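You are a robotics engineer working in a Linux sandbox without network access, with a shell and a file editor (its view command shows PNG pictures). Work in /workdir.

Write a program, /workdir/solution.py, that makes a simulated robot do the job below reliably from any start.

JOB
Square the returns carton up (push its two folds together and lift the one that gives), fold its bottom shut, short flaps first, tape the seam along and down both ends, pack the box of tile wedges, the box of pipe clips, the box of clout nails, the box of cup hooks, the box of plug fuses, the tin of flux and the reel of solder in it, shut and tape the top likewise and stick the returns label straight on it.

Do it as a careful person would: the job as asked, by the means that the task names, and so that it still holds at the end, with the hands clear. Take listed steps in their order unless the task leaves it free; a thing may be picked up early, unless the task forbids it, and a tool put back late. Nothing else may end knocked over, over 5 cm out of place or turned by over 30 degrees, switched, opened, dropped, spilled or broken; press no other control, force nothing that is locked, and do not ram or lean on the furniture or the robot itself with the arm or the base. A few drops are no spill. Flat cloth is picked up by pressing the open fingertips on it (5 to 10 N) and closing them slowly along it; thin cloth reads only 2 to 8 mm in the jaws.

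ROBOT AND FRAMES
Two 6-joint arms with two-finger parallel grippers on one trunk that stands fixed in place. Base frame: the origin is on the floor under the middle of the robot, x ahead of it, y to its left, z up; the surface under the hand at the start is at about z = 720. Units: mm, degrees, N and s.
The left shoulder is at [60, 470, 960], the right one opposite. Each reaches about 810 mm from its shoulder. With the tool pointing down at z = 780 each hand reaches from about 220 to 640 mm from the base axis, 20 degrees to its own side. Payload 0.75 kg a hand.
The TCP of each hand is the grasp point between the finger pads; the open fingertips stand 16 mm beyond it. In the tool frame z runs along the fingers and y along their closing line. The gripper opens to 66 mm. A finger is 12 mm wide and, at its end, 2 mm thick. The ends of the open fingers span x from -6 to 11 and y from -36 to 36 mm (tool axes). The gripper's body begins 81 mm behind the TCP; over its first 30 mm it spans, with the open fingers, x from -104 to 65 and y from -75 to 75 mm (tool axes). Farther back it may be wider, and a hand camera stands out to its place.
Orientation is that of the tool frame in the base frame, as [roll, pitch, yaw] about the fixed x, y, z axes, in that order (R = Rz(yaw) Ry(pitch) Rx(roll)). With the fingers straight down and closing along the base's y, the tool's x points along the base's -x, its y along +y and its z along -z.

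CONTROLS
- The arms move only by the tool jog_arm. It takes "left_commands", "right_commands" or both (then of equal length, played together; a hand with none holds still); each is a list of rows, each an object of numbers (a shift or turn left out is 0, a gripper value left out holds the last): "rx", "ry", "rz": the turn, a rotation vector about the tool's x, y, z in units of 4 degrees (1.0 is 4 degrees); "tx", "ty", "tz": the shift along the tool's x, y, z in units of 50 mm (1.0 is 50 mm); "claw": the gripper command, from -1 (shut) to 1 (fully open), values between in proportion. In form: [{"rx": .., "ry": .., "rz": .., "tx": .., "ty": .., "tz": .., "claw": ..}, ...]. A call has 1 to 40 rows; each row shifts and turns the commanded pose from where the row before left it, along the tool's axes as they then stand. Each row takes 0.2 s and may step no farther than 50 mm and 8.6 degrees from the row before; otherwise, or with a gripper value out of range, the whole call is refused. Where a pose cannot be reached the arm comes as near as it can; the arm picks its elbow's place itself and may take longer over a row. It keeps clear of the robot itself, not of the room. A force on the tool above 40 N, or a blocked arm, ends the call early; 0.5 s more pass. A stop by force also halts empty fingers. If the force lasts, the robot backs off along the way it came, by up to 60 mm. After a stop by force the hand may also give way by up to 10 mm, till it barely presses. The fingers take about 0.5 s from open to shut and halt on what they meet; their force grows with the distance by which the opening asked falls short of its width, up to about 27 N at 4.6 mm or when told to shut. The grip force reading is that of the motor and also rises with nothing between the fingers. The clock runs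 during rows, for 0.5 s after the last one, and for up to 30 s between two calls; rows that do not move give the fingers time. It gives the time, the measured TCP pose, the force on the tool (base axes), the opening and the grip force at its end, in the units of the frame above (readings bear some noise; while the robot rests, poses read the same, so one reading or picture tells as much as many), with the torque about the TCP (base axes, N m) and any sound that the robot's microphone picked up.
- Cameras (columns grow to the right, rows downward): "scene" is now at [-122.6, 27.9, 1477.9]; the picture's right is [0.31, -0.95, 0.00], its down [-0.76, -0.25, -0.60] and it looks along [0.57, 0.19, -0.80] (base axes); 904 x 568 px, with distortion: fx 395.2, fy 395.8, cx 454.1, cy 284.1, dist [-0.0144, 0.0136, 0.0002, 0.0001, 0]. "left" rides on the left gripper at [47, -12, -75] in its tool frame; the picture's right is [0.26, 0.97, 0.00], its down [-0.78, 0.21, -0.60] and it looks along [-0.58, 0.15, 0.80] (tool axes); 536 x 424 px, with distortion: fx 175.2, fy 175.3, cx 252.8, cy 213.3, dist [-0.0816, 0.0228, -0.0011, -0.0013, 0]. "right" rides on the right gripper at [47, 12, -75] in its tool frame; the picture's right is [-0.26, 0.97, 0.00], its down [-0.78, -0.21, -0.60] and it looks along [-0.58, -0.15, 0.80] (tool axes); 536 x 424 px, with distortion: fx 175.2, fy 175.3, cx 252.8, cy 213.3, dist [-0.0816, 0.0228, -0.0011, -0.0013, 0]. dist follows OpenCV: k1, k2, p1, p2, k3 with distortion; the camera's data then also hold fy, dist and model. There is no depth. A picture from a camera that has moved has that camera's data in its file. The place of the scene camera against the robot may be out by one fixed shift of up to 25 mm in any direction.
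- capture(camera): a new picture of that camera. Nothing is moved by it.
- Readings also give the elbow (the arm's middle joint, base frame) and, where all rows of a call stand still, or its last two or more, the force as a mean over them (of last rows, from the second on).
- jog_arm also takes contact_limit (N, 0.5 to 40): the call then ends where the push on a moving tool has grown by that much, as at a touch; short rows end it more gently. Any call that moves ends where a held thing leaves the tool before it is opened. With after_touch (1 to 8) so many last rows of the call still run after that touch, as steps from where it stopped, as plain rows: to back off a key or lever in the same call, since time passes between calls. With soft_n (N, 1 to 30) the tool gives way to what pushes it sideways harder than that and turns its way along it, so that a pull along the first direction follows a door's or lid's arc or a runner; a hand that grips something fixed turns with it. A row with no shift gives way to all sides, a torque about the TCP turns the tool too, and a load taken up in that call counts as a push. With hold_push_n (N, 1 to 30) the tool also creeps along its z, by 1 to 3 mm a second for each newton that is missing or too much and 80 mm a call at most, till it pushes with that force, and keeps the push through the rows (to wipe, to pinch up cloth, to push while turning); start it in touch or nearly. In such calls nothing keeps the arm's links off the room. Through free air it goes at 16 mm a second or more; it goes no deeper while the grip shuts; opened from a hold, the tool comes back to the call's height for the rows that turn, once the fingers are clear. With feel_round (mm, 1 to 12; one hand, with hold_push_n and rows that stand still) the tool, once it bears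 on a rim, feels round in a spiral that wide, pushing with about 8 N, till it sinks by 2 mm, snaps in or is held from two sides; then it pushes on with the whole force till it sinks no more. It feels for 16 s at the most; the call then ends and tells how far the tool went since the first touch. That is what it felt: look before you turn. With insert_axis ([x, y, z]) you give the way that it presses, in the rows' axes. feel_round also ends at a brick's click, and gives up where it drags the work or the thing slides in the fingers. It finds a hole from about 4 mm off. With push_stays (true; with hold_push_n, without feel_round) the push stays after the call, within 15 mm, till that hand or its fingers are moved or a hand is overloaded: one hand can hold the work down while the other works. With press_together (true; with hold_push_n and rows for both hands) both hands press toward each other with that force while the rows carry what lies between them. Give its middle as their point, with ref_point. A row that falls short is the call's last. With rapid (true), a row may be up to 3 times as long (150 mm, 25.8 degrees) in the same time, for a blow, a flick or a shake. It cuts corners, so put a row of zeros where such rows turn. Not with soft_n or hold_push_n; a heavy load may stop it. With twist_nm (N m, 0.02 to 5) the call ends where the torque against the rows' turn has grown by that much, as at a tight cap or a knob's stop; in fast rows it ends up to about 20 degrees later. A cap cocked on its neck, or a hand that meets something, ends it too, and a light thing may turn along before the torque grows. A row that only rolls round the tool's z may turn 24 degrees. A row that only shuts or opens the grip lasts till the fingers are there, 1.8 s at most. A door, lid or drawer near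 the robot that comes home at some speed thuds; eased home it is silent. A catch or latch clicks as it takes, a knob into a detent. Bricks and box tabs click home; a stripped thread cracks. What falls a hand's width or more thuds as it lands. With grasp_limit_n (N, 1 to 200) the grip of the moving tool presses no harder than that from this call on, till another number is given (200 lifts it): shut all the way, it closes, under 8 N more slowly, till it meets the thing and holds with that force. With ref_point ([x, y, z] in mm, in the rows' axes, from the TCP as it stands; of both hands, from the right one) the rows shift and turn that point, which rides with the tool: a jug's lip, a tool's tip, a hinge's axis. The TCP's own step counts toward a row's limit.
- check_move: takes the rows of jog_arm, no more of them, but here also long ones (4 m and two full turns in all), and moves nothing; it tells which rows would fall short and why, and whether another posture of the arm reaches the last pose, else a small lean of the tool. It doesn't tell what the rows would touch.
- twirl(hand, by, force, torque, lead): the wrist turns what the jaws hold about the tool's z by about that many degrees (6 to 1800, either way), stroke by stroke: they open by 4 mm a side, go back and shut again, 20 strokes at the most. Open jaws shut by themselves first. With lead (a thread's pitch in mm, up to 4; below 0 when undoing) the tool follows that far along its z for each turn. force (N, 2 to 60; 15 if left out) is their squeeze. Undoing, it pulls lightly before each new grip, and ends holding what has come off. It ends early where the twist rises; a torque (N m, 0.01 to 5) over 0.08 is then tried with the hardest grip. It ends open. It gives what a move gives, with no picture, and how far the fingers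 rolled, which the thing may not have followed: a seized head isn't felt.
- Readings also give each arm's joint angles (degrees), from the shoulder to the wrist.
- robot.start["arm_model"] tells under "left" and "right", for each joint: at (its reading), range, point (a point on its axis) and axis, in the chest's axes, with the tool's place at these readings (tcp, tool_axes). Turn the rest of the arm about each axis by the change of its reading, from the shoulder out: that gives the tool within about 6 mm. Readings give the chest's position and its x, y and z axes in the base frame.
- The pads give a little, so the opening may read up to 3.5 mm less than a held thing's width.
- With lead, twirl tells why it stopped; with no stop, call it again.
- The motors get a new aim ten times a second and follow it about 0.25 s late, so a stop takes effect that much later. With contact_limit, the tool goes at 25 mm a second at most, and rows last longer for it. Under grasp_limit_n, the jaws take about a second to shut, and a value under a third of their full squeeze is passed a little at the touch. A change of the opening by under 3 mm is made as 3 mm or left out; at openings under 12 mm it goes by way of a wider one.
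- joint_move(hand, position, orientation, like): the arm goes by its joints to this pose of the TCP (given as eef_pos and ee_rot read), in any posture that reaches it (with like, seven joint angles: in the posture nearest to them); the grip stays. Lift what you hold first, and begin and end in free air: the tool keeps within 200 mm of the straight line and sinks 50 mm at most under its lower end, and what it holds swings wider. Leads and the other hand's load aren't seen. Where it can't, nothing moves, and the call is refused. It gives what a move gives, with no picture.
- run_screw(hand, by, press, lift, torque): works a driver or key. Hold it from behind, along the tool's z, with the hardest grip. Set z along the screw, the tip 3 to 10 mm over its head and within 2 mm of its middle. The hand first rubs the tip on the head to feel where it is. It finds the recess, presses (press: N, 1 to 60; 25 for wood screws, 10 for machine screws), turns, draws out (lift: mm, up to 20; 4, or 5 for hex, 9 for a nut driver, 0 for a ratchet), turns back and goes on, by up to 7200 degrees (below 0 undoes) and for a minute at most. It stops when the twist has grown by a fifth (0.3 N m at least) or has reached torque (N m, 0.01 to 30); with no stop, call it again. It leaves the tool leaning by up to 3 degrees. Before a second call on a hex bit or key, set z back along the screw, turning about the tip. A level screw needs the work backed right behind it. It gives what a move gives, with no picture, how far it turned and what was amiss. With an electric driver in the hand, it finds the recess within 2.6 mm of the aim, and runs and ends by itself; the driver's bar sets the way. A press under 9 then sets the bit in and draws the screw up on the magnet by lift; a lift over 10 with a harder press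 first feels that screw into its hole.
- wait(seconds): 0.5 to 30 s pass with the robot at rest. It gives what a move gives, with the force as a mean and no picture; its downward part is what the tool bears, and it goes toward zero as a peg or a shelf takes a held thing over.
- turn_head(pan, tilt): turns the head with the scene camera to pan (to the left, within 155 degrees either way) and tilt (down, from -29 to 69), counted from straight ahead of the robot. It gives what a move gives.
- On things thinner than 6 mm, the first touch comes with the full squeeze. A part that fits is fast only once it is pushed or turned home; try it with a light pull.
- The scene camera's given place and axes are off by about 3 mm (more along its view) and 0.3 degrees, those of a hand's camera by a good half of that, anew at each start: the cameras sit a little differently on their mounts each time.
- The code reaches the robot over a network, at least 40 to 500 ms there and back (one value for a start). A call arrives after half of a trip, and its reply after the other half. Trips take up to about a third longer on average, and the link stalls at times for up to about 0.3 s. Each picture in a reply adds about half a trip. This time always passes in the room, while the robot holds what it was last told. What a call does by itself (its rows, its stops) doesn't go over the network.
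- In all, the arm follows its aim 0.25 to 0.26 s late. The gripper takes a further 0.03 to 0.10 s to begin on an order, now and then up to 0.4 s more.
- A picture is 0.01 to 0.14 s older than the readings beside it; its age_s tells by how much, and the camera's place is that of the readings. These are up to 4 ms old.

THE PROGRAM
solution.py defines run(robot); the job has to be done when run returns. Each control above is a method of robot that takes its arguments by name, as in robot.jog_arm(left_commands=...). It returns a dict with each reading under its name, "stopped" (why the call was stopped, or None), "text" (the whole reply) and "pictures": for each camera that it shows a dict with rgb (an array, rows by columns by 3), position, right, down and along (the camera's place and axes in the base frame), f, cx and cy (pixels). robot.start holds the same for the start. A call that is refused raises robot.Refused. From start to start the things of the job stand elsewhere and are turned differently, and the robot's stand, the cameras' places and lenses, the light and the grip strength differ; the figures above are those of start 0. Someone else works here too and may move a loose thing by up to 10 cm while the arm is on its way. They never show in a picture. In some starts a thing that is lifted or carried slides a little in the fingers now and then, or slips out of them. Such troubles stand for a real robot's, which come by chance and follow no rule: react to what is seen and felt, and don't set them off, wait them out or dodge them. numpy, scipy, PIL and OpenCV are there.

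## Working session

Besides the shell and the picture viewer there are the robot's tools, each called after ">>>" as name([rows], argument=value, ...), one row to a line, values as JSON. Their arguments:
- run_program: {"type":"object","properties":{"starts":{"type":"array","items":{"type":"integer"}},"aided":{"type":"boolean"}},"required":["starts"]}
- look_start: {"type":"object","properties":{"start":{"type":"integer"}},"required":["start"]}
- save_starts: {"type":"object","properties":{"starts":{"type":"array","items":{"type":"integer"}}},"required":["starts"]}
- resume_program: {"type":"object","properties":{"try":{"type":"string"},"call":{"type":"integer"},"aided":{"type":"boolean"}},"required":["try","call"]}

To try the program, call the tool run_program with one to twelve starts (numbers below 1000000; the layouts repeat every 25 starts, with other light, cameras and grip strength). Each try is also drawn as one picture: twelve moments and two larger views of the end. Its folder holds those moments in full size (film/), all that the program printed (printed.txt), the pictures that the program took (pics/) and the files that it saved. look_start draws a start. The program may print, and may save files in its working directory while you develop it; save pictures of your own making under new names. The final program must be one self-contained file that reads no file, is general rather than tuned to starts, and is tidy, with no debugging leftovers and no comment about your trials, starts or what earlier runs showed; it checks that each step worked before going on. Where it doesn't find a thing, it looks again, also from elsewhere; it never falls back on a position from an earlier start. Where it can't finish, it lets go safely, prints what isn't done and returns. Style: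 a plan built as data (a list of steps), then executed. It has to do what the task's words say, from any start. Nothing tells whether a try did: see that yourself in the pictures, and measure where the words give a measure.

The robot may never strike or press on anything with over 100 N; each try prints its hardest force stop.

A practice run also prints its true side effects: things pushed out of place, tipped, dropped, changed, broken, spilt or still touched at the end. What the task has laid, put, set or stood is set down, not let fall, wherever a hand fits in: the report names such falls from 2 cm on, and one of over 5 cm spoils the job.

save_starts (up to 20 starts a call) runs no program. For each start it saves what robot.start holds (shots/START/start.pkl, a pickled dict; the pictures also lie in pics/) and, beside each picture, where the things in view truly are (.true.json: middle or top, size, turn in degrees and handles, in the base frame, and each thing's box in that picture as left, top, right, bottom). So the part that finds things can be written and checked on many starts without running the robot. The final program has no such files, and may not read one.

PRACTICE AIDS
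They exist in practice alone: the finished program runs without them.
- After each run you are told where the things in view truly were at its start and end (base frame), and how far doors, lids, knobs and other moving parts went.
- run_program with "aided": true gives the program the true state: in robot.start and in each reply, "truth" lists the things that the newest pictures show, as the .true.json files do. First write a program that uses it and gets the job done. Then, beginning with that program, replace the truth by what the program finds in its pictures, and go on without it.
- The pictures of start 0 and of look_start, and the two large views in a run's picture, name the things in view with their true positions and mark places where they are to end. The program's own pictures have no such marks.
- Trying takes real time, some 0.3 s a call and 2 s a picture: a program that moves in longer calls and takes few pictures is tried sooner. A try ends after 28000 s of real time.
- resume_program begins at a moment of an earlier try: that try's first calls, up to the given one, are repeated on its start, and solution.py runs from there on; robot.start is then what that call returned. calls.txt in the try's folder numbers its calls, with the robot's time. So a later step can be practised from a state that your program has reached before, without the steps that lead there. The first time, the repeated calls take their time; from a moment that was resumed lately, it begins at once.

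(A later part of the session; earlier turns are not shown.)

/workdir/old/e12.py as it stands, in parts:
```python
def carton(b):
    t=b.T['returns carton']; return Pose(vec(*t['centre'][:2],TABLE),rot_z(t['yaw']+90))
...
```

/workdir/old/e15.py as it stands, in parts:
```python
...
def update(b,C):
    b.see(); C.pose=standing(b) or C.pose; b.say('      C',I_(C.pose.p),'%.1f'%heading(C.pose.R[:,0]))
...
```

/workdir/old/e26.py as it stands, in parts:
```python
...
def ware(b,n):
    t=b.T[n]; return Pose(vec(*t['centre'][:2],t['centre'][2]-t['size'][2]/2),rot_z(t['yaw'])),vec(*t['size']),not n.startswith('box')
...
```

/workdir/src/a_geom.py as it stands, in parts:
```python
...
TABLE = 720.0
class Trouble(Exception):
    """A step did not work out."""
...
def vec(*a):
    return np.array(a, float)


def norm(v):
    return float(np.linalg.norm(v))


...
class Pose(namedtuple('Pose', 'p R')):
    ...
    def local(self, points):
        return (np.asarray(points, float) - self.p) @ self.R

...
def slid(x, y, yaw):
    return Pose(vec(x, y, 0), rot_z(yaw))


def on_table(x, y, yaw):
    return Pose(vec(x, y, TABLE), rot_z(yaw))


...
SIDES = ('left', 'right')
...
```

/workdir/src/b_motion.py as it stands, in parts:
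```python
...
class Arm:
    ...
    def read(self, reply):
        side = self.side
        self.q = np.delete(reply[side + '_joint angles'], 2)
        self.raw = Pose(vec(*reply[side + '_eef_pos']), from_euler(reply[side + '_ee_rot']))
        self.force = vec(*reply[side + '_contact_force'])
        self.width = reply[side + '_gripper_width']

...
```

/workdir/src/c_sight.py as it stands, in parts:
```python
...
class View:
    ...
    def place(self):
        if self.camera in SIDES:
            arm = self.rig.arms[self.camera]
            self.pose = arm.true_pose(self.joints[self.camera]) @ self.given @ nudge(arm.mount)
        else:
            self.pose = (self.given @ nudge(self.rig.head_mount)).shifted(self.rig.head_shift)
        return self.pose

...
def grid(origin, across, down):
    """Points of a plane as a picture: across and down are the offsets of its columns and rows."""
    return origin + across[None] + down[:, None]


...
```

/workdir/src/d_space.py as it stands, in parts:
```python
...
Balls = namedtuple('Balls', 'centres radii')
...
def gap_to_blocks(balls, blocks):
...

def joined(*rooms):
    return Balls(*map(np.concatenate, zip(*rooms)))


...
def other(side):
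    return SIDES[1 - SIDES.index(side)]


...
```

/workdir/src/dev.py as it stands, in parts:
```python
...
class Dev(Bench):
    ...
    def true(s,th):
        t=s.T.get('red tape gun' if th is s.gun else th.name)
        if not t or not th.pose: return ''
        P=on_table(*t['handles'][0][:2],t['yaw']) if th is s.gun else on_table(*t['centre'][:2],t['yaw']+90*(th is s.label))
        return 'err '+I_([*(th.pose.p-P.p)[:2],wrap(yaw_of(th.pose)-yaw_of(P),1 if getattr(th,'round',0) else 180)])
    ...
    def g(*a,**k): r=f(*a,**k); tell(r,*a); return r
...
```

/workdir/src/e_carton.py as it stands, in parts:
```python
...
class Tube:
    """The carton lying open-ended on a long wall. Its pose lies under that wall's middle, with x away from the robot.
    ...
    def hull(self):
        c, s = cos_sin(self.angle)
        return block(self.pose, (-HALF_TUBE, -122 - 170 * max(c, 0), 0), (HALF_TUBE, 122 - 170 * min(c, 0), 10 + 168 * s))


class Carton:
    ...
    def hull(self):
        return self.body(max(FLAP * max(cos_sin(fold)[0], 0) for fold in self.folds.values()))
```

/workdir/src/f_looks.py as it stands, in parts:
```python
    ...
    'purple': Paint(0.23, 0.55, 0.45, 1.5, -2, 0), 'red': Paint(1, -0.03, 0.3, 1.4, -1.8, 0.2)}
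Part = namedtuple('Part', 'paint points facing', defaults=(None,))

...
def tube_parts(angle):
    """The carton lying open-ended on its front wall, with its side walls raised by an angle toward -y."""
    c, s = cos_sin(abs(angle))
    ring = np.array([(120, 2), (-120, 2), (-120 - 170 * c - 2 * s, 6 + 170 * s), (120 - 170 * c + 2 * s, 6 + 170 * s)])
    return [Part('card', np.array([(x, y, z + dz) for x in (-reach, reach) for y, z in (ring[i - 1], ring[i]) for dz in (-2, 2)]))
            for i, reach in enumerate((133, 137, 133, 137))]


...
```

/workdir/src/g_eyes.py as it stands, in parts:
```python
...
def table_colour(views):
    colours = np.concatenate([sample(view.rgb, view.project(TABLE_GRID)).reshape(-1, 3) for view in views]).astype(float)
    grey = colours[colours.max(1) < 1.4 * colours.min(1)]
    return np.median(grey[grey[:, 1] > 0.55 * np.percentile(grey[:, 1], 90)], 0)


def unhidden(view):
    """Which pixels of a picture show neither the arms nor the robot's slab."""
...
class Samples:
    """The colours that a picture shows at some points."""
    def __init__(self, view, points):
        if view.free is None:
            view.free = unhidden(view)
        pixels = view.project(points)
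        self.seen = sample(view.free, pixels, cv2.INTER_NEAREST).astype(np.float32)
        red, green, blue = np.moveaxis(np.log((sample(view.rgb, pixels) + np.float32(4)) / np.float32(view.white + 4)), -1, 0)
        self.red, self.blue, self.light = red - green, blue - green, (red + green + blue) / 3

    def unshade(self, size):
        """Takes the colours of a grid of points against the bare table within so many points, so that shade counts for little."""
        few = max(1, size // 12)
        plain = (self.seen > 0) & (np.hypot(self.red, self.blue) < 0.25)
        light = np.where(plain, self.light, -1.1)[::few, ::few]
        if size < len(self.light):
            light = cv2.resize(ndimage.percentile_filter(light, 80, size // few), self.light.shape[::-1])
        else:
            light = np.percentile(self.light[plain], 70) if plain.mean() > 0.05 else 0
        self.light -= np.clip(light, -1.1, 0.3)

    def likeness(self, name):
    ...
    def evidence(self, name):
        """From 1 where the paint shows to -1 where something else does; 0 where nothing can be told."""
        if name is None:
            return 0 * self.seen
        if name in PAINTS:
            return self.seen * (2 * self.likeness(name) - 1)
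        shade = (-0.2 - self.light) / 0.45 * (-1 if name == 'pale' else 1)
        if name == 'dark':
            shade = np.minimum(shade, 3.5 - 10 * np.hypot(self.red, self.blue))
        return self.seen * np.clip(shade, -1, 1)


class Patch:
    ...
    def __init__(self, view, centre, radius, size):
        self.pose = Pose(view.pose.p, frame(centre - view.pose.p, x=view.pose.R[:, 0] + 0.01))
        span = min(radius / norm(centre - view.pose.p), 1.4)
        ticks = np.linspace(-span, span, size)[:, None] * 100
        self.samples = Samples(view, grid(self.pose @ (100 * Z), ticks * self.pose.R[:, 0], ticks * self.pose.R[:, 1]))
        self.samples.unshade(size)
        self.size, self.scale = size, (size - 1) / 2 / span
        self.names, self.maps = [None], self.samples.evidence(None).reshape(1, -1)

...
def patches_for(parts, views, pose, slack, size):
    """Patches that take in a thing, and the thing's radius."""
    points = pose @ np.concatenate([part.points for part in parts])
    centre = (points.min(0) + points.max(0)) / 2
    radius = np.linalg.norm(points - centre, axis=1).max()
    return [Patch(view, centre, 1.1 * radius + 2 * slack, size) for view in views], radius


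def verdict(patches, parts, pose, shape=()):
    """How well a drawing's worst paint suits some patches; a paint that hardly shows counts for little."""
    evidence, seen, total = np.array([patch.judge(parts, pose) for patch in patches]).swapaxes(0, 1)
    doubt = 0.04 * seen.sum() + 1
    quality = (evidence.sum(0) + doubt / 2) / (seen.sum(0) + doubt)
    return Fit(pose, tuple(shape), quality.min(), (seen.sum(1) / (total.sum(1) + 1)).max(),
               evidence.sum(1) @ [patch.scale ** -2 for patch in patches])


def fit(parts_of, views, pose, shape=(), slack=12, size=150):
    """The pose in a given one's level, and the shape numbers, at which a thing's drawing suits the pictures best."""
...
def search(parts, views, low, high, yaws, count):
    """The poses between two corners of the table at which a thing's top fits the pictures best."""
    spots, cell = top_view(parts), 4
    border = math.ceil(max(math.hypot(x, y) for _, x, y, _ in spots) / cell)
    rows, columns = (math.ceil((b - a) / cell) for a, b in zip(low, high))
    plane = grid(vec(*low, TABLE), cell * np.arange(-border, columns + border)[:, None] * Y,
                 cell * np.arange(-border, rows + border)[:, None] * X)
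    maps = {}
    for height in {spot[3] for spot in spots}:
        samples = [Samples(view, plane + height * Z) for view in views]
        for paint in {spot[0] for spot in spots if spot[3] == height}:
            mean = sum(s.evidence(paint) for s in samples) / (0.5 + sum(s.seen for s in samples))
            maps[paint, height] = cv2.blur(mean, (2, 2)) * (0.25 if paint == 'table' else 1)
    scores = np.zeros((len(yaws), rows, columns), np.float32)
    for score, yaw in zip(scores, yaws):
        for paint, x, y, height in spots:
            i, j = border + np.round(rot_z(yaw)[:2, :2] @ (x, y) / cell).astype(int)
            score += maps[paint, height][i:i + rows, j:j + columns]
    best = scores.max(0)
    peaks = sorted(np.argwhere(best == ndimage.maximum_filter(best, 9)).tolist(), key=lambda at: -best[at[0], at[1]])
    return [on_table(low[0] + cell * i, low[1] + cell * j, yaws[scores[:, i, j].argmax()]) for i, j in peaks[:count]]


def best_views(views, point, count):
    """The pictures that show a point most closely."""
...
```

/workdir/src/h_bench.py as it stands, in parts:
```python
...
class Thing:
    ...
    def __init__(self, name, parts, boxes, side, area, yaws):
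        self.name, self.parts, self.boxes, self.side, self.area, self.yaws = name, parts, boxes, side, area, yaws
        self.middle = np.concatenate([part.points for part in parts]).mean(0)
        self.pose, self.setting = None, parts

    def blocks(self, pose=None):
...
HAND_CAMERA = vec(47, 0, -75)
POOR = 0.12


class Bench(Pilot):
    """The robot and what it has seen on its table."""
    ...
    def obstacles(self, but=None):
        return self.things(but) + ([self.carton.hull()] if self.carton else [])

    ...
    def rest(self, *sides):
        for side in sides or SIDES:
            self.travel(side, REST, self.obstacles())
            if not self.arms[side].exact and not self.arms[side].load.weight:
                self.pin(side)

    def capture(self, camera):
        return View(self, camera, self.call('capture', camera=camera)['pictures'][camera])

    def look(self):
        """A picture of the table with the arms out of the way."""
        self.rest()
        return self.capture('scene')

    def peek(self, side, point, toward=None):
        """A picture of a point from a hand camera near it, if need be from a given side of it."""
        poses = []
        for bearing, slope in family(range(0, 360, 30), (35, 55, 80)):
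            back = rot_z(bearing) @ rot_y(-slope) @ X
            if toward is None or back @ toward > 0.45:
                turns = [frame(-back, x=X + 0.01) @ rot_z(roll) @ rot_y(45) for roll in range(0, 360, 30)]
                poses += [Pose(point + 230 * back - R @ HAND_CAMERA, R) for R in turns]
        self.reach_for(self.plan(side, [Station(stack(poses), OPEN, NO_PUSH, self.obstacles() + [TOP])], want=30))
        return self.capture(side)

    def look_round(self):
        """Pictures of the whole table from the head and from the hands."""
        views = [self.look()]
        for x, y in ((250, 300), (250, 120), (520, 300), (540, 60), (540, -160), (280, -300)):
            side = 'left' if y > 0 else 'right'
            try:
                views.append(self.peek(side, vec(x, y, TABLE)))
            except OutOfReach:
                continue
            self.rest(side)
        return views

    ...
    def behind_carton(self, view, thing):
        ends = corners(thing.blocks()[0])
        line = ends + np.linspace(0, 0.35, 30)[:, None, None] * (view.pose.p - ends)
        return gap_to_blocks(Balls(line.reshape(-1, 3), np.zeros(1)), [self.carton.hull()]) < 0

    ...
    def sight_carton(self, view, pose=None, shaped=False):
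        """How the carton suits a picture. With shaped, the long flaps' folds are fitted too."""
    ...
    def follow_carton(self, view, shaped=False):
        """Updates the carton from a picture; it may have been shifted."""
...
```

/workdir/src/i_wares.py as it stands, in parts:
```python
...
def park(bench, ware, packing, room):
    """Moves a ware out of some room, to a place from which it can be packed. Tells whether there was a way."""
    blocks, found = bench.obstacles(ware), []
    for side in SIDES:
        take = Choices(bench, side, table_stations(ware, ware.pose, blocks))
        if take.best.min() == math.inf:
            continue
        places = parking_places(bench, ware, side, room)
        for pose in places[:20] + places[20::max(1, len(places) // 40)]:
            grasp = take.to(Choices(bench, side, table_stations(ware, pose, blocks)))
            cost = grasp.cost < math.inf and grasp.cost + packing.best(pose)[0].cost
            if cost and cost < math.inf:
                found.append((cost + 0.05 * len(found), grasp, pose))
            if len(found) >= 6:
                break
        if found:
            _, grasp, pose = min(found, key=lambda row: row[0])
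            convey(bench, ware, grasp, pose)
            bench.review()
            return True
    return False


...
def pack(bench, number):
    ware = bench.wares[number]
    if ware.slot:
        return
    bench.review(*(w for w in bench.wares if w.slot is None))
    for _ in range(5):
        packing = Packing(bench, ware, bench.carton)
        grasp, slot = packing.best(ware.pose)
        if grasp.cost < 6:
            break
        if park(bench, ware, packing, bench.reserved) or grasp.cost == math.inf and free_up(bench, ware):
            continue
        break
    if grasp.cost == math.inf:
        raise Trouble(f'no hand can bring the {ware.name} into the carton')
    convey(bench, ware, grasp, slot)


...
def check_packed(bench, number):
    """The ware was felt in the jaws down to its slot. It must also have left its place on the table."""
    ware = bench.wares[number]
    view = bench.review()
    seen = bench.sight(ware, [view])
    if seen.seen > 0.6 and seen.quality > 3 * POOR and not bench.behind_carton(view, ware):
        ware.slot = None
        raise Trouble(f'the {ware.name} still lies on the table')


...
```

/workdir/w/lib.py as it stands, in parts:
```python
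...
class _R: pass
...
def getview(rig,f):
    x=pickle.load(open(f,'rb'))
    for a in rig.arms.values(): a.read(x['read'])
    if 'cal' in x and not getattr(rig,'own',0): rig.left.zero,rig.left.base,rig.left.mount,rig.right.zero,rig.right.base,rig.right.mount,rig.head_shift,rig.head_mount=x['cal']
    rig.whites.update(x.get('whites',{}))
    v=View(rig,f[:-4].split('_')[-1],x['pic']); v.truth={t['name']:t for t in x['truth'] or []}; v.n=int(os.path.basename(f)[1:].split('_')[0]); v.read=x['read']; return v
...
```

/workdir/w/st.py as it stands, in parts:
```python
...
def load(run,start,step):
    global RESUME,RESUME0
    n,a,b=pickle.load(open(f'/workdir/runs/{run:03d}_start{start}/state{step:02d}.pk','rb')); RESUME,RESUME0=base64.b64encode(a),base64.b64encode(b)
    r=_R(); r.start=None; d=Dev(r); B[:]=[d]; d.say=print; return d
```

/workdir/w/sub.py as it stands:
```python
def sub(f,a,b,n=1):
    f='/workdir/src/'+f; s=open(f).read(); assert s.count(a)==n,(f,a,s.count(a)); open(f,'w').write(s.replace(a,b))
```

```bash
cd /workdir; python3 - <<'Q'
exec(open('/workdir/w/sub.py').read())
sub('g_eyes.py','''        shade = (-0.2 - self.light) / 0.45 * (-1 if name == 'pale' else 1)
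''','''        middle, span = SHADES[name]
        shade = (self.light - middle) / span
''')
sub('g_eyes.py','''    quality = (evidence.sum(0) + doubt / 2) / (seen.sum(0) + doubt)
''','''    quality = (evidence.sum(0) + doubt / 2) / (seen.sum(0) + doubt) + 0.4 * np.isin(patches[0].names[1:], BOX_ENDS)
''')
sub('g_eyes.py','''a paint that hardly shows counts for little."""''','''one that hardly shows counts for little, as do a box's ends."""''')
sub('f_looks.py','''Part = namedtuple(''','''BOX_ENDS = ('yellow', 'blue', 'orange', 'green', 'purple')
# A shade is the log brightness at which it begins, and how much farther it is beyond doubt.
SHADES = {'pale': (-0.18, 0.35), 'dim': (-0.28, -0.4), 'dark': (-0.5, -0.35)}
Part = namedtuple(''')
Q
sed -n '62,90p' src/f_looks.py; export OMP_NUM_THREADS=1 OPENBLAS_NUM_THREADS=1; python3 w/t15.py 1 | cut -c1-900 | sed 's/np.float64//g'; python3 - <<'Q'
import pickle
R=pickle.load(open('/workdir/w/t15.pk','rb'))
print([(r[0][-2:],r[1],r[2],r[3],round(float(r[7]),2),round(float(r[9]))) for r in R if r[7]>0.3 and r[8]>0.6 and r[9]>25][:50])
Q
cat w/surv.py | head -40
```

```text
GUN_LIFT = 29.0
GUN_PARTS = [Part('red', family((-58, 68), (-11, 11), (14, 44))), Part('dim', drum(235, -34, 11, (4, 54))),
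             Part('tape', drum(131, 25, 54, (4, 54))), Part(None, drum(131, 25, 53, (54,))),
             Part('red', drum(131, 25, 37, (55,)))]
# The label's axes start under its middle, with x toward the feeder that it stands out from.
LABEL_LIFT = 75.0
LABEL_PARTS = [Part('dark', family((-25, 83), (-59, 59), (0, LABEL_LIFT - 1))), Part('pale', plate(114, 76, LABEL_LIFT), Z),
               Part(None, plate(100, 64, LABEL_LIFT), Z)]


def tube_parts(angle):
    """The carton lying open-ended on its front wall, with its side walls raised by an angle toward -y."""
    c, s = cos_sin(abs(angle))
    ring = np.array([(120, 2), (-120, 2), (-120 - 170 * c - 2 * s, 6 + 170 * s), (120 - 170 * c + 2 * s, 6 + 170 * s)])
    return [Part('card', np.array([(x, y, z + dz) for x in (-reach, reach) for y, z in (ring[i - 1], ring[i]) for dz in (-2, 2)]))
            for i, reach in enumerate((133, 137, 133, 137))]


def carton_parts(top, folds):
    """The standing carton. What it holds, and its label, are left undrawn."""
    carton = Carton(WORLD, top)
    parts = [Part('card', family((-HALF_LENGTH, HALF_LENGTH), (-HALF_WIDTH, HALF_WIDTH), (0, top - 2)))]
    for flap, fold in folds.items():
        half = HALF_WIDTH - 2 if flap in SHORT else HALF_LENGTH - 1
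        parts.append(Part('card', carton.flap(flap, min(fold, 90)) @ family((0,), (-half, half), (0, FLAP - 2))))
    return parts + [Part(None, family((-100, 100), (-68, 68), (25, top)))] * (top == UPRIGHT)
s 0 125 pos [-0.79 -0.27  0.13  0.5 ] neg [-0.15  0.09  0.18  0.25]
s 1 139 pos [0.18 0.19 0.55 0.7 ] neg [-0.04  0.18  0.33  0.42]
s 2 140 pos [0.06 0.13 0.23 0.53] neg [-0.2   0.13  0.22  0.27]
s 3 143 pos [0.36 0.48 0.53 0.69] neg [-0.08  0.24  0.39  0.77]
s 4 145 pos [0.25 0.31 0.47 0.65] neg [-0.11  0.18  0.28  0.48]
s 5 147 pos [-0.32  0.58  0.64  0.77] neg [-0.9   0.58  0.66  0.82]
s 6 144 pos [0.54 0.55 0.64 0.87] neg [-0.14  0.54  0.79  0.94]
lr 0 6 pos [0.21 0.25 0.34 0.5 ] neg [-0.02  0.26  0.31  0.33]
lr 1 14 pos [0.33 0.34 0.35 0.49] neg [-0.01  0.29  0.42  0.49]
lr 2 22 pos [0.15 0.28 0.44 0.57] neg [-0.21  0.1   0.18  0.21]
lr 3 19 pos [0.36 0.4  0.47 0.62] neg [-0.18  0.11  0.24  0.29]
lr 4 14 pos [0.46 0.49 0.55 0.62] neg [-0.17  0.04  0.12  0.15]
lr 5 13 pos [0.56 0.57 0.57 0.66] neg [-0.22  0.67  0.71  0.72]
lr 6 14 pos [0.83 0.83 0.85 0.9 ] neg [-0.3   0.1   0.22  0.27]
[('t1', 166, 's', 5, (-0.32)), ('t1', 167, 's', 5, (-0.32)), ('t5', 144, 's', 0, (-0.79)), ('t5', 145, 's', 0, (-0.79)), ('t5', 155, 's', 0, (-0.26)), ('t5', 156, 's', 0, (-0.27)), ('t5', 167, 's', 0, (-0.64)), ('t5', 263, 's', 0, (0.12)), ('t5', 264, 's', 0, (0.13)), ('t5', 269, 's', 0, (0.12)), ('t5', 274, 's', 0, (0.13)), ('t5', 275, 's', 0, (0.18)), ('t5', 276, 's', 0, (0.13)), ('t5', 277, 's', 0, (0.18)), ('t6', 58, 's', 2, (0.13)), ('t6', 60, 'l', 2, (0.15)), ('t6', 69, 's', 2, (0.13)), ('t6', 70, 's', 2, (0.14)), ('t6', 71, 's', 2, (0.12)), ('t6', 79, 's', 2, (0.12)), ('t6', 80, 's', 2, (0.11)), ('t6', 100, 's', 0, (-0.08)), ('t6', 101, 's', 0, (-0.08)), 
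[('t1', 70, 's', 6, 0.42, 65), ('t1', 95, 's', 3, 0.32, 106), ('t2', 63, 'l', 1, 0.49, 99), ('t2', 99, 's', 5, 0.51, 70), ('t2', 120, 's', 5, 0.6, 70), ('t2', 131, 's', 5, 0.44, 68), ('t2', 148, 's', 5, 0.32, 40), ('t2', 148, 's', 6, 0.59, 37), ('t2', 158, 's', 5, 0.51, 67), ('t2', 159, 's', 4, 0.44, 82), ('t2', 159, 's', 5, 0.37, 36), ('t2', 159, 's', 6, 0.54, 34), ('t2', 176, 's', 5, 0.5, 63), ('t2', 289, 's', 5, 0.55, 64), ('t2', 294, 's', 6, 0.43, 36), ('t2', 304, 's', 5, 0.47, 66), ('t2', 313, 'l', 1, 0.31, 124), ('t2', 356, 's', 5, 0.33, 72), ('t2', 357, 's', 5, 0.38, 61), ('t2', 377, 's', 5, 0.41, 59), ('t5', 58, 's', 5, 0.52, 133), ('t5', 70, 's', 5, 0.66, 134), ('t5', 84, 's', 6, 0.48, 39), ('t5', 167, 's', 6, 0.81, 36), ('t5', 172, 's', 1, 0.3, 62), ('t5', 216, 's', 1, 0.41, 72), ('t5', 263, 's', 3, 0.4, 71), ('t6', 58, 's', 1, 0.41, 26), ('t6', 69, 's', 5, 0.66, 102), ('t6', 80, 's', 5, 0.57, 103), ('t6', 101, 's', 5, 0.58, 107), ('t6', 102, 's', 5, 0.56, 102), ('t6', 122, 's', 5, 0.58, 103), ('t6', 132, 's', 5, 0.51, 106), ('t6', 133, 's', 5, 0.58, 108), ('t6', 133, 's', 6, 0.74, 26), ('t6', 160, 's', 5, 0.68, 103), ('t6', 161, 's', 5, 0.6, 103), ('t6', 257, 's', 5, 0.57, 102), ('t6', 288, 's', 5, 0.59, 103), ('t8', 70, 's', 5, 0.52, 32), ('t8', 72, 'l', 5, 0.72, 36), ('t8', 81, 's', 5, 0.41, 44), ('t8', 93, 's', 6, 0.94, 120), ('t8', 121, 's', 1, 0.42, 31), ('t8', 121, 's', 5, 0.48, 32), ('t8', 178, 's', 5, 0.59, 94), ('t8', 178, 's', 6, 0.54, 104), ('t8', 179, 's', 4, 0.48, 53), ('t8', 179, 's', 5, 0.6, 95)]
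exec(open('/workdir/w/lib.py').read())
import time
GOODS={'box of tile wedges':box_parts((75,50,36),'yellow'),'box of pipe clips':box_parts((75,48,34),'blue'),'box of clout nails':box_parts((70,45,32),'orange'),'box of cup hooks':box_parts((70,45,28),'green'),'box of plug fuses':box_parts((60,40,22),'purple'),'tin of flux':tin_parts((52,52,34),'red'),'reel of solder':reel_parts((52,52,28),'dark')}
RUNS=[d for d in sorted(glob.glob('/workdir/runs/05[03]_*')) if len(glob.glob(d+'/*scene.pkl'))>2]
def survey(d):
    g=fakerig(); V=getviews(g,d); SS=[v for v in V if v.camera=='scene']; T={}
    for v in V[::-1]: T.update(v.truth)
    x=pickle.load(open(glob.glob(f'{d}/c{SS[1].n:03d}*')[0],'rb'))['cal']; g.left.zero,g.left.base,g.left.mount,g.right.zero,g.right.base,g.right.mount,g.head_shift,g.head_mount=x
    for v in V: v.place()
    for c in('scene','left','right'): g.whites[c]=table_colour([v for v in V if v.camera==c and v.n<SS[1].n])
    return g,[v for v in V if v.n<SS[1].n],SS[1],[v for v in V if v.n>SS[1].n and v.camera!='scene'],T
def tp(T,n):
    t=T[n]
    return on_table(*t['handles'][0][:2],t['yaw']) if 'gun' in n else on_table(*t['centre'][:2],t['yaw']+90*n.startswith('returns'))
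def err(F,P,per=180): return '%d,%d,%d'%(*np.round(F.pose.p-P.p)[:2],round(wrap(yaw_of(F.pose)-yaw_of(P),per)))
def show(v,parts,pose,radius,px=200):
    pts=pose@np.concatenate([p.points for p in parts]); c=(pts.min(0)+pts.max(0))/2; P=Patch(v,c,radius,px); span=(px-1)/2/P.scale; t=np.linspace(-span,span,px)[:,None]*100
    im=sample(v.rgb,v.project(grid(P.pose@(100*Z),t*P.pose.R[:,0],t*P.pose.R[:,1])),cv2.INTER_CUBIC)[:,:,::-1]; im=(255*(im/255.)**.7).astype(np.uint8); im[P.samples.seen==0]//=np.array([1,1,3],np.uint8)
    L=P.draw(parts,pose).reshape(px,px); e=(L!=np.roll(L,1,0))|(L!=np.roll(L,1,1)); im[e]=im[e]//2+np.array([0,127,0],np.uint8); cv2.putText(im,f'{v.n}{v.camera[0]}',(3,14),0,0.4,(0,255,255),1); return im
def evid(v,parts,pose,radius,px=200):
    pts=pose@np.concatenate([p.points for p in parts]); c=(pts.min(0)+pts.max(0))/2; P=Patch(v,c,radius,px); L=P.draw(parts,pose); e=P.maps[L,np.arange(len(L))].reshape(px,px)
    return (255*np.dstack([0*e,np.maximum(e,0),np.maximum(-e,0)])).astype(np.uint8)
```

```bash
cd /workdir; grep -n "class View" -A32 src/c_sight.py; cat w/off.py; cat w/mklay.py | head -30; head -22 src/a_geom.py
```

```text
5:class View:
6-    """A picture with its camera. The pose follows the rig's present calibration."""
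7-
8-    def __init__(self, rig, camera, picture):
9-        self.rig, self.camera, self.rgb = rig, camera, np.asarray(picture['rgb'])
10-        self.matrix = np.array([[picture['f'], 0, picture['cx']], [0, picture.get('fy', picture['f']), picture['cy']],
11-                                [0, 0, 1]])
12-        self.dist = np.array(picture.get('dist', np.zeros(5)), float)
13-        self.joints = {side: arm.q for side, arm in rig.arms.items()}
14-        self.hands = {side: (arm.width, arm.load) for side, arm in rig.arms.items()}
15-        self.free = None
16-        self.given = Pose(vec(*picture['position']), frame(picture['along'], x=picture['right']))
17-        if camera in SIDES:
18-            self.given = rig.arms[camera].raw.inverse() @ self.given
19-        self.place()
20-
21-    def place(self):
22-        if self.camera in SIDES:
23-            arm = self.rig.arms[self.camera]
24-            self.pose = arm.true_pose(self.joints[self.camera]) @ self.given @ nudge(arm.mount)
25-        else:
26-            self.pose = (self.given @ nudge(self.rig.head_mount)).shifted(self.rig.head_shift)
27-        return self.pose
28-
29-    @property
30-    def white(self):
31-        return self.rig.whites[self.camera]
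32-
33-    @property
34-    def arms(self):
35-        return {side: arm_balls(side, self.rig.arms[side].true_pose(q), q, *self.hands[side]) for side, q in self.joints.items()}
36-
37-    def project(self, points):
# offline run of the whole plan on a kinematic robot with perfect (noisy) sight: off.py STARTS [noise] [last step]
import sys,time,traceback,builtins
exec(open('/workdir/w/lay.py').read().split("if __name__")[0])
S7=pickle.load(open('/workdir/shots/7/start.pkl','rb'))
LAY=pickle.load(open('/workdir/w/layouts.pk','rb'))
class Fake:
    class Refused(Exception): pass
    start=S7
class Off(Bench):
    def call(s,control,**k): s.calls+=1; s.heard+='rip snap'; return {'stopped':None}
    def play(s,knots,tries=3):
        s.calls+=1; s.rows+=len(next(iter(knots.values()))); s.heard+='rip'
        for side,run in knots.items():
            a=s.arms[side]; a.trail+=[k.q for k in run]; a.q=a.aim=a.order=run[-1].q; a.push=run[-1].push
            for k in run:
                if k.opening is not None: a.opening=k.opening
    def pin(s,side): s.arms[side].exact=True
    def grip(s,**k):
        for side,o in k.items():
            a=s.arms[side]; a.opening=a.width=o; tip=a.goal@(TIP*Z)
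            if o==0:
                for w in s.loose():
                    if norm(w.pose.p-tip)<30: a.width=w.size[1]-2
                if s.gun.pose and norm(s.gun.pose@(60,0,7)-tip)<10: a.width=22
    def capture(s,c): s.pics+=1
    def review(s,*t): s.look(); s.follow_carton(None)
    def follow_carton(s,v,shaped=False):
        c=s.carton
        if getattr(c,'seen',None) is not c.pose:
            if hasattr(c,'seen') or not isinstance(c,Tube): c.pose=c.pose@slid(*(s.rng.uniform(-1,1,3)*s.noise*(1,1,.35)))
            c.seen=c.pose
    def sight_carton(s,v,pose=None,shaped=False): return Fit(s.carton.pose,(53,53),1,1,1)
    def check_from_hand(s,t,side): s.pics+=1
    def find(s,t,v): return False
    def sight(s,t,*a,**k): return Fit(t.pose,(),-1,1,1)
    def find_again(s,t,v): pass
    def plan(s,side,st,**k):
        p=Bench.plan(s,side,st,**k); s.last=p; return p
    def reach_for(s,*ps):
        s.worst=max(s.worst,*(p.cost for p in ps)); Bench.reach_for(s,*ps)
def survey_(b):
    L=LAY[b.start]; b.carton=Tube(on_table(*L['carton']),2); b.gun.pose=on_table(*L['gun']); b.label.pose=on_table(*L['label'])
    for w in b.wares: w.pose=on_table(*L[w.name])
    take_stock(b)
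def tape_cover(*a): return 1
def stuck_label(b): b.look(); return Fit(b.carton.pose@Pose(vec(0,40,105),np.eye(3)),(),1,1,1)
_convey,_drag=convey,drag
def convey(b,w,g,r):
    b.ev+=f"{'p' if isinstance(r,Slot) else 'T'}{b.wares.index(w)}{g.side[0]}{g.cost:.1f} "; _convey(b,w,g,r)
def drag(b,w,room):
    p=w.pose; r=_drag(b,w,room)
    if w.pose is not p: b.ev+=f'D{b.wares.index(w)} '
    return r
def one(start,noise=0,last=99,verbose=False):
    b=Off(Fake); b.start=start; b.calls=b.rows=b.pics=0; b.noise=noise; b.rng=np.random.default_rng(start+100*int(noise)); b.ev=''; t=time.process_time(); b.hist=[]
    for i,st in enumerate(PLAN[:last+1]):
        b.worst=0; p0=b.carton and b.carton.pose
        try:
            (survey_ if i==0 else st.act)(b)
            if st.act is square: b.look(); b.follow_carton(None)
            elif i: st.check(b)
        except Trouble as e:
            b.ev+=f'FAIL[{i} {st.words}: {e}]'
            if verbose: traceback.print_exc()
            break
        if st.act is lay_out and b.carton.pose is not p0: b.ev+='K(%d,%d,%d) '%(*(b.carton.pose.p-p0.p)[:2],yaw_of(b.carton.pose)-yaw_of(p0))
        if b.worst>2.5 and 'pack' not in st.words: b.ev+=f'!{i}:{b.worst:.1f} '
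        b.hist.append([w.pose for w in b.wares])
    print(start,b.ev,f'| {b.rows*.2+b.calls*.6:.0f}s {b.pics}pics cpu{time.process_time()-t:.0f}',flush=True); return b
if __name__=='__main__':
    starts=eval(sys.argv[1]); starts=[starts] if isinstance(starts,int) else list(starts); a=[float(sys.argv[2]) if len(sys.argv)>2 else 0,int(sys.argv[3]) if len(sys.argv)>3 else 99]
    if len(starts)==1: one(starts[0],*a,True)
    else:
        import multiprocessing as mp
        def job(s):
            try: one(s,*a)
            except Exception: print(s,traceback.format_exc()[-600:])
        with mp.Pool(2) as P: P.map(job,starts,1)
exec(open('/workdir/w/lay.py').read().split("if __name__")[0])
out={}
for s in range(25):
    T=truth(s); S=pickle.load(open(f'/workdir/shots/{s}/start.pkl','rb')); r=_R(); r.start=S; b=Bench(r); V=[View(b,c,S['pictures'][c]) for c in('scene','right')]
    for v in V: b.whites[v.camera]=table_colour([v])
    t=T.get('returns carton front bottom flap')
    if t: yaw=heading(t['axis'])-90; p=vec(*t['pivot'])+rot_z(yaw)@(51,0,0)
    else: p,yaw=T['returns carton']['centre'],T['returns carton']['yaw']+90
    L={'carton':(p[0],p[1],yaw)}
    for w in b.wares: L[w.name]=(*T[w.name]['centre'][:2],T[w.name]['yaw'])
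    t=T['returns label']; L['label']=(*t['centre'][:2],t['yaw']+90)
    f=max((b.sight(b.gun,V[:1],P,size=80) for P in search(GUN_PARTS,V[:1],*b.gun.area,b.gun.yaws,5)),key=lambda f:f.quality+f.seen)
    k=b.sight(b.label,V[:1],on_table(*L['label'])); d=(on_table(*L['label']).p-k.pose.p)*(k.seen>.5)
    L['gun']=(*(f.pose.p+d)[:2],yaw_of(f.pose))
    g=glob.glob(f'/workdir/runs/05[03]_start{s}/c*scene.pkl')
    tr=[t for x in sorted(g) for t in pickle.load(open(x,'rb'))['truth'] if 'gun' in t['name']]
    if s>20: print(s,np.round(L['carton']),np.round(L['gun']),'q%.2f s%.2f'%(f.quality,f.seen),tr and (tr[0]['handles'][0],tr[0]['yaw']),np.round(L['label']))
    if tr: L['gun']=(*tr[0]['handles'][0][:2],tr[0]['yaw'])
    elif f.seen<.3: L['gun']=(L['carton'][0]-25,-460,5)
    out[s]=L
pickle.dump(out,open('/workdir/w/layouts.pk','wb'))
import itertools
import math
import re
from collections import namedtuple
from contextlib import suppress
from functools import partial

import cv2
import numpy as np
from scipy import ndimage, optimize, sparse
from scipy.spatial import distance

# ---------------------------------------------------------------- geometry

X, Y, Z = np.eye(3)
TABLE = 720.0


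class Trouble(Exception):
    """A step did not work out."""
```

```bash
cd /workdir; grep -n "behind_carton\|look_round\|\.peek(\|\.pose = None\|pose, None\|\.free" src/[a-z]_*.py; python3 - <<'Q'
exec(open('/workdir/w/sub.py').read())
sub('a_geom.py','import itertools\n','import copy\nimport itertools\n')
sub('a_geom.py','import partial','import cached_property, partial')
sub('c_sight.py','self.free = None','self.screen = None')
sub('c_sight.py','''    def project(self, points):''','''    @cached_property
    def free(self):
        return unhidden(self)

    def behind(self, screen):
        """The same picture without what a block hides."""
        view = copy.copy(self)
        view.free, view.screen = self.free, screen
        return view

    def project(self, points):''')
sub('d_space.py','''def joined(*rooms):''','''def screens(box, eye, points):
    """Whether a block lies between an eye and each of some points."""
    start = box.pose.local(eye)
    ray = box.pose.local(points) - start + 1e-9
    enter, leave = np.sort([(side * box.half - start) / ray for side in (-1, 1)], 0)
    return np.maximum(enter.max(-1), 0) < np.minimum(leave.min(-1), 1)


def joined(*rooms):''')
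sub('g_eyes.py','''        if view.free is None:
            view.free = unhidden(view)
''','')
sub('g_eyes.py','''cv2.INTER_NEAREST).astype(np.float32)
''','''cv2.INTER_NEAREST).astype(np.float32)
        if view.screen:
            self.seen[screens(view.screen, view.pose.p, points)] = 0
''')
sub('g_eyes.py','''        span = min(radius / norm(centre - view.pose.p), 1.4)
        ticks = np.linspace(-span, span, size)[:, None] * 100
        self.samples = Samples(view, grid(self.pose @ (100 * Z), ticks * self.pose.R[:, 0], ticks * self.pose.R[:, 1]))
''','''        depth = norm(centre - view.pose.p)
        span = min(radius / depth, 1.4)
        ticks = np.linspace(-span, span, size)[:, None] * depth
        self.samples = Samples(view, grid(centre, ticks * self.pose.R[:, 0], ticks * self.pose.R[:, 1]))
''')
sub('g_eyes.py','''        samples = [Samples(view, plane + height * Z) for view in views]
''','''        samples = [Samples(view, plane + height * Z).unshaded(36) for view in views]
''')
sub('g_eyes.py','''ticks * self.pose.R[:, 1]))
        self.samples.unshade(size)
''','''ticks * self.pose.R[:, 1])).unshaded(size)
''')
sub('g_eyes.py','''    def unshade(self, size):
        """Takes the colours of a grid of points against the bare table within so many points, so that shade counts for little."""
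        few = max(1, size // 12)
        plain = (self.seen > 0) & (np.hypot(self.red, self.blue) < 0.25)
        light = np.where(plain, self.light, -1.1)[::few, ::few]
        if size < len(self.light):
            light = cv2.resize(ndimage.percentile_filter(light, 80, size // few), self.light.shape[::-1])
        else:
            light = np.percentile(self.light[plain], 70) if plain.mean() > 0.05 else 0
        self.light -= np.clip(light, -1.1, 0.3)
''','''    def unshaded(self, size):
        """A grid of samples with their brightness taken against the bare table, in squares of so many of them."""
        plain = (self.seen > 0) & (np.hypot(self.red, self.blue) < 0.25)
        if size < len(plain):
            coarse = np.where(plain, self.light, -1)[::4, ::4]
            table = cv2.resize(ndimage.percentile_filter(coarse, 85, size // 4), plain.shape[::-1])
        else:
            table = np.percentile(self.light[plain], 70) if plain.mean() > 0.05 else 0
        self.light -= np.clip(table, -1, 0.3)
        return self
''')
sub('g_eyes.py','''one that hardly shows counts for little, as do a box's ends."""''','''one that hardly shows counts for little."""''')
sub('g_eyes.py','''0.4 * np.isin(patches[0].names[1:], BOX_ENDS)''','''0.45 * np.isin(patches[0].names[1:], PATCHY)''')
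sub('f_looks.py','''BOX_ENDS = ('yellow', 'blue', 'orange', 'green', 'purple')''','''PATCHY = ('table', 'yellow', 'blue', 'orange', 'green', 'purple')''')
sub('f_looks.py',"'dim': (-0.28, -0.4)","'dim': (-0.22, -0.42)")
sub('h_bench.py','''        self.pose, self.setting = None, parts
''','''        self.pose, self.near, self.setting = None, None, parts

    def lose(self):
        """Forgets the pose, but not the whereabouts."""
        if self.pose:
            self.pose, self.near = None, self.pose.p
''')
sub('h_bench.py','''            if toward is None or back @ toward > 0.45:''','''            hidden = screens(self.carton.hull(), point + 230 * back, point + 25 * back)
            if back @ toward > 0.45 if toward is not None else not hidden:''')
a=open('/workdir/src/h_bench.py').read()
i,j=a.index('    def look_round(self):'),a.index('    def sight_carton(')
a=a[:i]+'''    def look_at(self, *spots):
        """Pictures of spots on the table, each from the nearer hand that can get there."""
        views = []
        for x, y in spots:
            for side in SIDES if y > 0 else SIDES[::-1]:
                with suppress(OutOfReach):
                    views.append(self.peek(side, vec(x, y, TABLE + 20)))
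                    self.rest(side)
                    break
        return views

    def sight(self, thing, views, pose=None, slack=6, size=110):
        """How a thing suits the best of some pictures, near a pose or else near where it was last seen."""
        pose, views = pose or thing.pose, [view.behind(self.carton.hull()) for view in views]
        return fit(lambda: thing.parts, best_views(views, pose @ thing.middle, 4), pose, slack=slack, size=size)

    def find(self, thing, views):
        """Searches some pictures for a thing, round its whereabouts if they are known. Tells whether it showed."""
        thing.lose()
        area = thing.area if thing.near is None else (thing.near[:2] - 135, thing.near[:2] + 135)
        views, taken, fits = [view.behind(self.carton.hull()) for view in views], self.obstacles()[len(self.guards):], []
        for pose in search(thing.parts, views, *area, thing.yaws, 20):
            if gap_to_blocks(Balls((pose @ thing.middle)[None], np.zeros(1)), taken) > 12:
                pose = self.sight(thing, views, pose, slack=12, size=70).pose
                patches, _ = patches_for(thing.setting, best_views(views, pose.p, 9), pose, 0, 70)
                fits.append(verdict(patches, thing.setting, pose))
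        fits = [f for f in fits if f.seen > 0.45 and f.quality > POOR]
        if fits:
            thing.pose = self.sight(thing, views, max(fits, key=lambda f: f.quality).pose, slack=4).pose
        return bool(fits)

    def find_again(self, thing, view):
        """Searches a picture for a thing, then one from a hand at its whereabouts, and at last the whole table."""
        if self.find(thing, [view]) or thing.near is not None and self.find(thing, [view, *self.look_at(thing.near[:2])]):
            return
        near, thing.near = thing.near, None
        if not self.find(thing, [view, *self.look_at(*ALL_OVER)]):
            thing.near = near
            raise Trouble(f'the {thing.name} is nowhere to be seen')

    def review(self, *things):
        """Looks whether the carton and some things, or else all unpacked wares, are still where they were."""
        view = self.look()
        self.follow_carton(view)
        things = things or [ware for ware in self.wares if ware.slot is None]
        for thing in things:
            seen = thing.pose and self.sight(thing, [view])
            if seen and seen.seen > 0.6 and seen.quality < POOR:
                thing.lose()
            elif seen and seen.seen > 0.6 and norm(seen.pose.p - thing.pose.p) > 6:
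                thing.pose = seen.pose
        for thing in things:
            if not thing.pose:
                self.find_again(thing, view)
        return view

    def check_from_hand(self, thing, side):
        """Refits a thing's pose from the hand that hovers at it."""
        view = self.capture(side)
        seen = self.sight(thing, [view], size=150)
        if seen.quality < POOR or norm(seen.pose.p - thing.pose.p) > 25:
            self.find(thing, [view])
            raise Trouble(f'the {thing.name} is not where it was')
        thing.pose = seen.pose

'''+a[j:]
a=a.replace('''POOR = 0.12
''','''ALL_OVER = ((250, 300), (250, 120), (520, 300), (540, 60), (540, -160), (280, -300))
POOR = 0.15
''')
open('/workdir/src/h_bench.py','w').write(a)
sub('i_wares.py',"bench.review(*(w for w in bench.wares if w.slot is None))","bench.review()")
sub('i_wares.py'," > 3 * POOR and not bench.behind_carton(view, ware):"," > 3 * POOR:")
Q
cat > w/t17.py <<'Q'
# survey + re-find benchmark
exec(open('/workdir/w/lib.py').read())
import multiprocessing as mp,time
def tp(T,n):
    t=T[n]; return on_table(*t['handles'][0][:2],t['yaw']) if 'gun' in n else on_table(*t['centre'][:2],t['yaw']+90*n.startswith('returns'))
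def job(d):
    r=_R(); r.start=pickle.load(open('/workdir/shots/7/start.pkl','rb')); g=Bench(r); fs=sorted(glob.glob(d+'/c*.pkl')); k=[i for i,f in enumerate(fs) if 'scene' in f][1]
    V=[getview(g,f) for f in fs[:k+1]]; T={}
    for v in V[::-1]: T.update(v.truth)
    for v in V: v.place()
    for c in('scene','left','right'): g.whites[c]=table_colour([v for v in V if v.camera==c])
    views=[V[-1]]+V[1:-1]; t=time.process_time()
    g.carton=Tube(search(tube_parts(2), views[:1], (220, -240), (560, 160), range(-40, 41, 5), 1)[0], 2); g.follow_carton(views[0]); o=['C q%.2f'%g.sight_carton(views[0]).quality]
    for th in (g.label,g.gun,*g.wares):
        n='red tape gun' if th is g.gun else th.name; ok=g.find(th,[v for v in views if v.camera!=other(th.side)])
        if not ok: o.append('MISS'); continue
        s=g.sight(th,views[:1]); e=norm(th.pose.p-tp(T,n).p) if n in T else -1; P=th.pose
        th.pose=P@slid(*np.random.default_rng(len(o)).uniform(-70,70,2),0); ok=g.find(th,views[:1]); e2=norm(th.pose.p-P.p) if ok else -1; th.pose=P
        o.append('%d/%.2f%s/%d'%(e,s.quality,'h'*(s.seen<.6),e2))
    return d[-11:]+' '+' '.join(o)+' %.0fs'%(time.process_time()-t)
if __name__=='__main__':
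    D=[d for d in sorted(sum((glob.glob('/workdir/runs/'+p+'_*') for p in sys.argv[1:]),[])) if len(glob.glob(d+'/*scene.pkl'))>2]
    for l in mp.Pool(2).imap(job,D): print(l)
Q
export OMP_NUM_THREADS=1 OPENBLAS_NUM_THREADS=1; time python3 w/t17.py '05[03]' 081
```

```text
src/c_sight.py:15:        self.free = None
src/g_eyes.py:36:        if view.free is None:
src/g_eyes.py:37:            view.free = unhidden(view)
src/g_eyes.py:39:        self.seen = sample(view.free, pixels, cv2.INTER_NEAREST).astype(np.float32)
src/h_bench.py:96:    def look_round(self):
src/h_bench.py:102:                views.append(self.peek(side, vec(x, y, TABLE)))
src/h_bench.py:115:        thing.pose = None
src/h_bench.py:128:        if not self.find(thing, [view]) and not self.find(thing, self.look_round()):
src/h_bench.py:137:            if seen and (seen.seen < 0.6 or self.behind_carton(view, thing)):
src/h_bench.py:145:    def behind_carton(self, view, thing):
src/h_bench.py:154:            thing.pose = None
src/i_wares.py:274:    if seen.seen > 0.6 and seen.quality > 3 * POOR and not bench.behind_carton(view, ware):
src/l_tape.py:76:    gun.pose = Nonemultiprocessing.pool.RemoteTraceback: 
"""
Traceback (most recent call last):
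  File "/workdir/w/t17.py", line 19, in job
    o.append('%d/%.2f%s/%d'%(e,s.quality,'h'*(s.seen<.6),e2))
                                         ~~~^^~~~~~~~~~~
TypeError: can't multiply sequence by non-int of type 'numpy.bool'
"""

The above exception was the direct cause of the following exception:

Traceback (most recent call last):
  File "/workdir/w/t17.py", line 23, in <module>
    for l in mp.Pool(2).imap(job,D): print(l)
             ~~~~~~~~~~~~~~~^^^^^^^
TypeError: can't multiply sequence by non-int of type 'numpy.bool'

real	0m5.842s
user	0m9.904s
sys	0m0.587s
```

```bash
cd /workdir; sed -i "s/'h'\*(s.seen<.6)/'h'*bool(s.seen<.6)/" w/t17.py; export OMP_NUM_THREADS=1 OPENBLAS_NUM_THREADS=1; time python3 w/t17.py '05[03]' 081
```

```text
/050_start0 C q0.94 3/0.68/0 3/0.67/3 2/0.54/1 1/0.64/0 1/0.62/0 1/0.63/0 1/0.66/1 1/0.82/0 2/0.86/0 31s
053_start12 C q0.91 3/0.60/1 2/0.51/1 3/0.59/1 1/0.19/59 2/0.74/0 1/0.72/0 2/0.76/0 1/0.80/0 2/0.60/0 33s
053_start16 C q0.94 9/0.69/2 9/0.43/2 4/0.81/2 3/0.72/2 5/0.71/1 2/0.65/1 7/0.68/1 4/0.81/1 6/0.83/1 25s
053_start18 C q0.94 7/0.64/2 6/0.70/1 5/0.42/2 3/0.74/0 4/0.68/0 3/0.50/1 6/0.76/1 4/0.72/2 4/0.88/0 34s
053_start19 C q0.90 6/0.75/1 5/0.56/2 7/0.62/1 2/0.72h/-1 6/0.64/1 5/0.69/1 5/0.68/1 5/0.75/0 7/0.90/1 28s
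053_start21 C q0.94 9/0.65/1 6/0.52/1 8/0.63/0 5/0.70/0 5/0.60/0 5/0.66/0 9/0.69/0 10/0.84/0 8/0.89/0 28s
053_start23 C q0.93 4/0.67/0 3/0.68/1 6/0.69/0 107/0.59/1 95/0.00/1 8/0.31/2 6/0.68/1 8/0.84/1 6/0.77/1 28s
/053_start3 C q0.94 2/0.74/0 1/0.65/1 0/0.54/0 0/0.40/0 0/0.66/1 1/0.73/0 1/0.76/0 1/0.84/0 0/0.89/0 27s
053_start30 C q0.90 4/0.68/0 5/0.66/1 4/0.56/2 2/0.71/1 3/0.76/1 2/0.68/0 4/0.77/1 3/0.84/0 2/0.88/0 32s
/081_start1 C q0.94 4/0.57/2 5/0.67/3 4/0.72/0 1/0.77/1 3/0.77/0 1/0.73/0 2/0.68/0 1/0.74/0 2/0.79/0 29s
/081_start2 C q0.94 2/0.66/2 4/0.60/0 4/0.40/2 0/0.56/2 3/0.56/2 2/0.76/0 2/0.67/1 3/0.72/1 1/0.86/1 32s
/081_start5 C q0.93 3/0.68/0 4/0.58/1 3/0.39/1 1/0.65/1 2/0.73/0 1/0.63/0 3/0.69/0 1/0.79/0 1/0.84/0 29s
/081_start6 C q0.94 11/0.68/3 12/0.61/0 10/0.66/1 5/0.78/2 285/-0.27/88 136/0.18/87 9/0.51/3 8/0.82/1 762/0.16/83 29s
/081_start8 C q0.90 2/0.64/26 1/0.55/3 3/0.58/0 3/0.71/0 2/0.46/1 2/0.76/0 4/0.69/0 2/0.82/0 3/0.87/0 32s
/081_start9 C q0.91 7/0.64/0 9/0.32/1 2/0.64/1 1/0.72/0 4/0.62/0 2/0.57/0 3/0.73/0 4/0.85/0 3/0.89/0 28s
real	3m58.229s
user	7m10.295s
sys	0m16.996s
```

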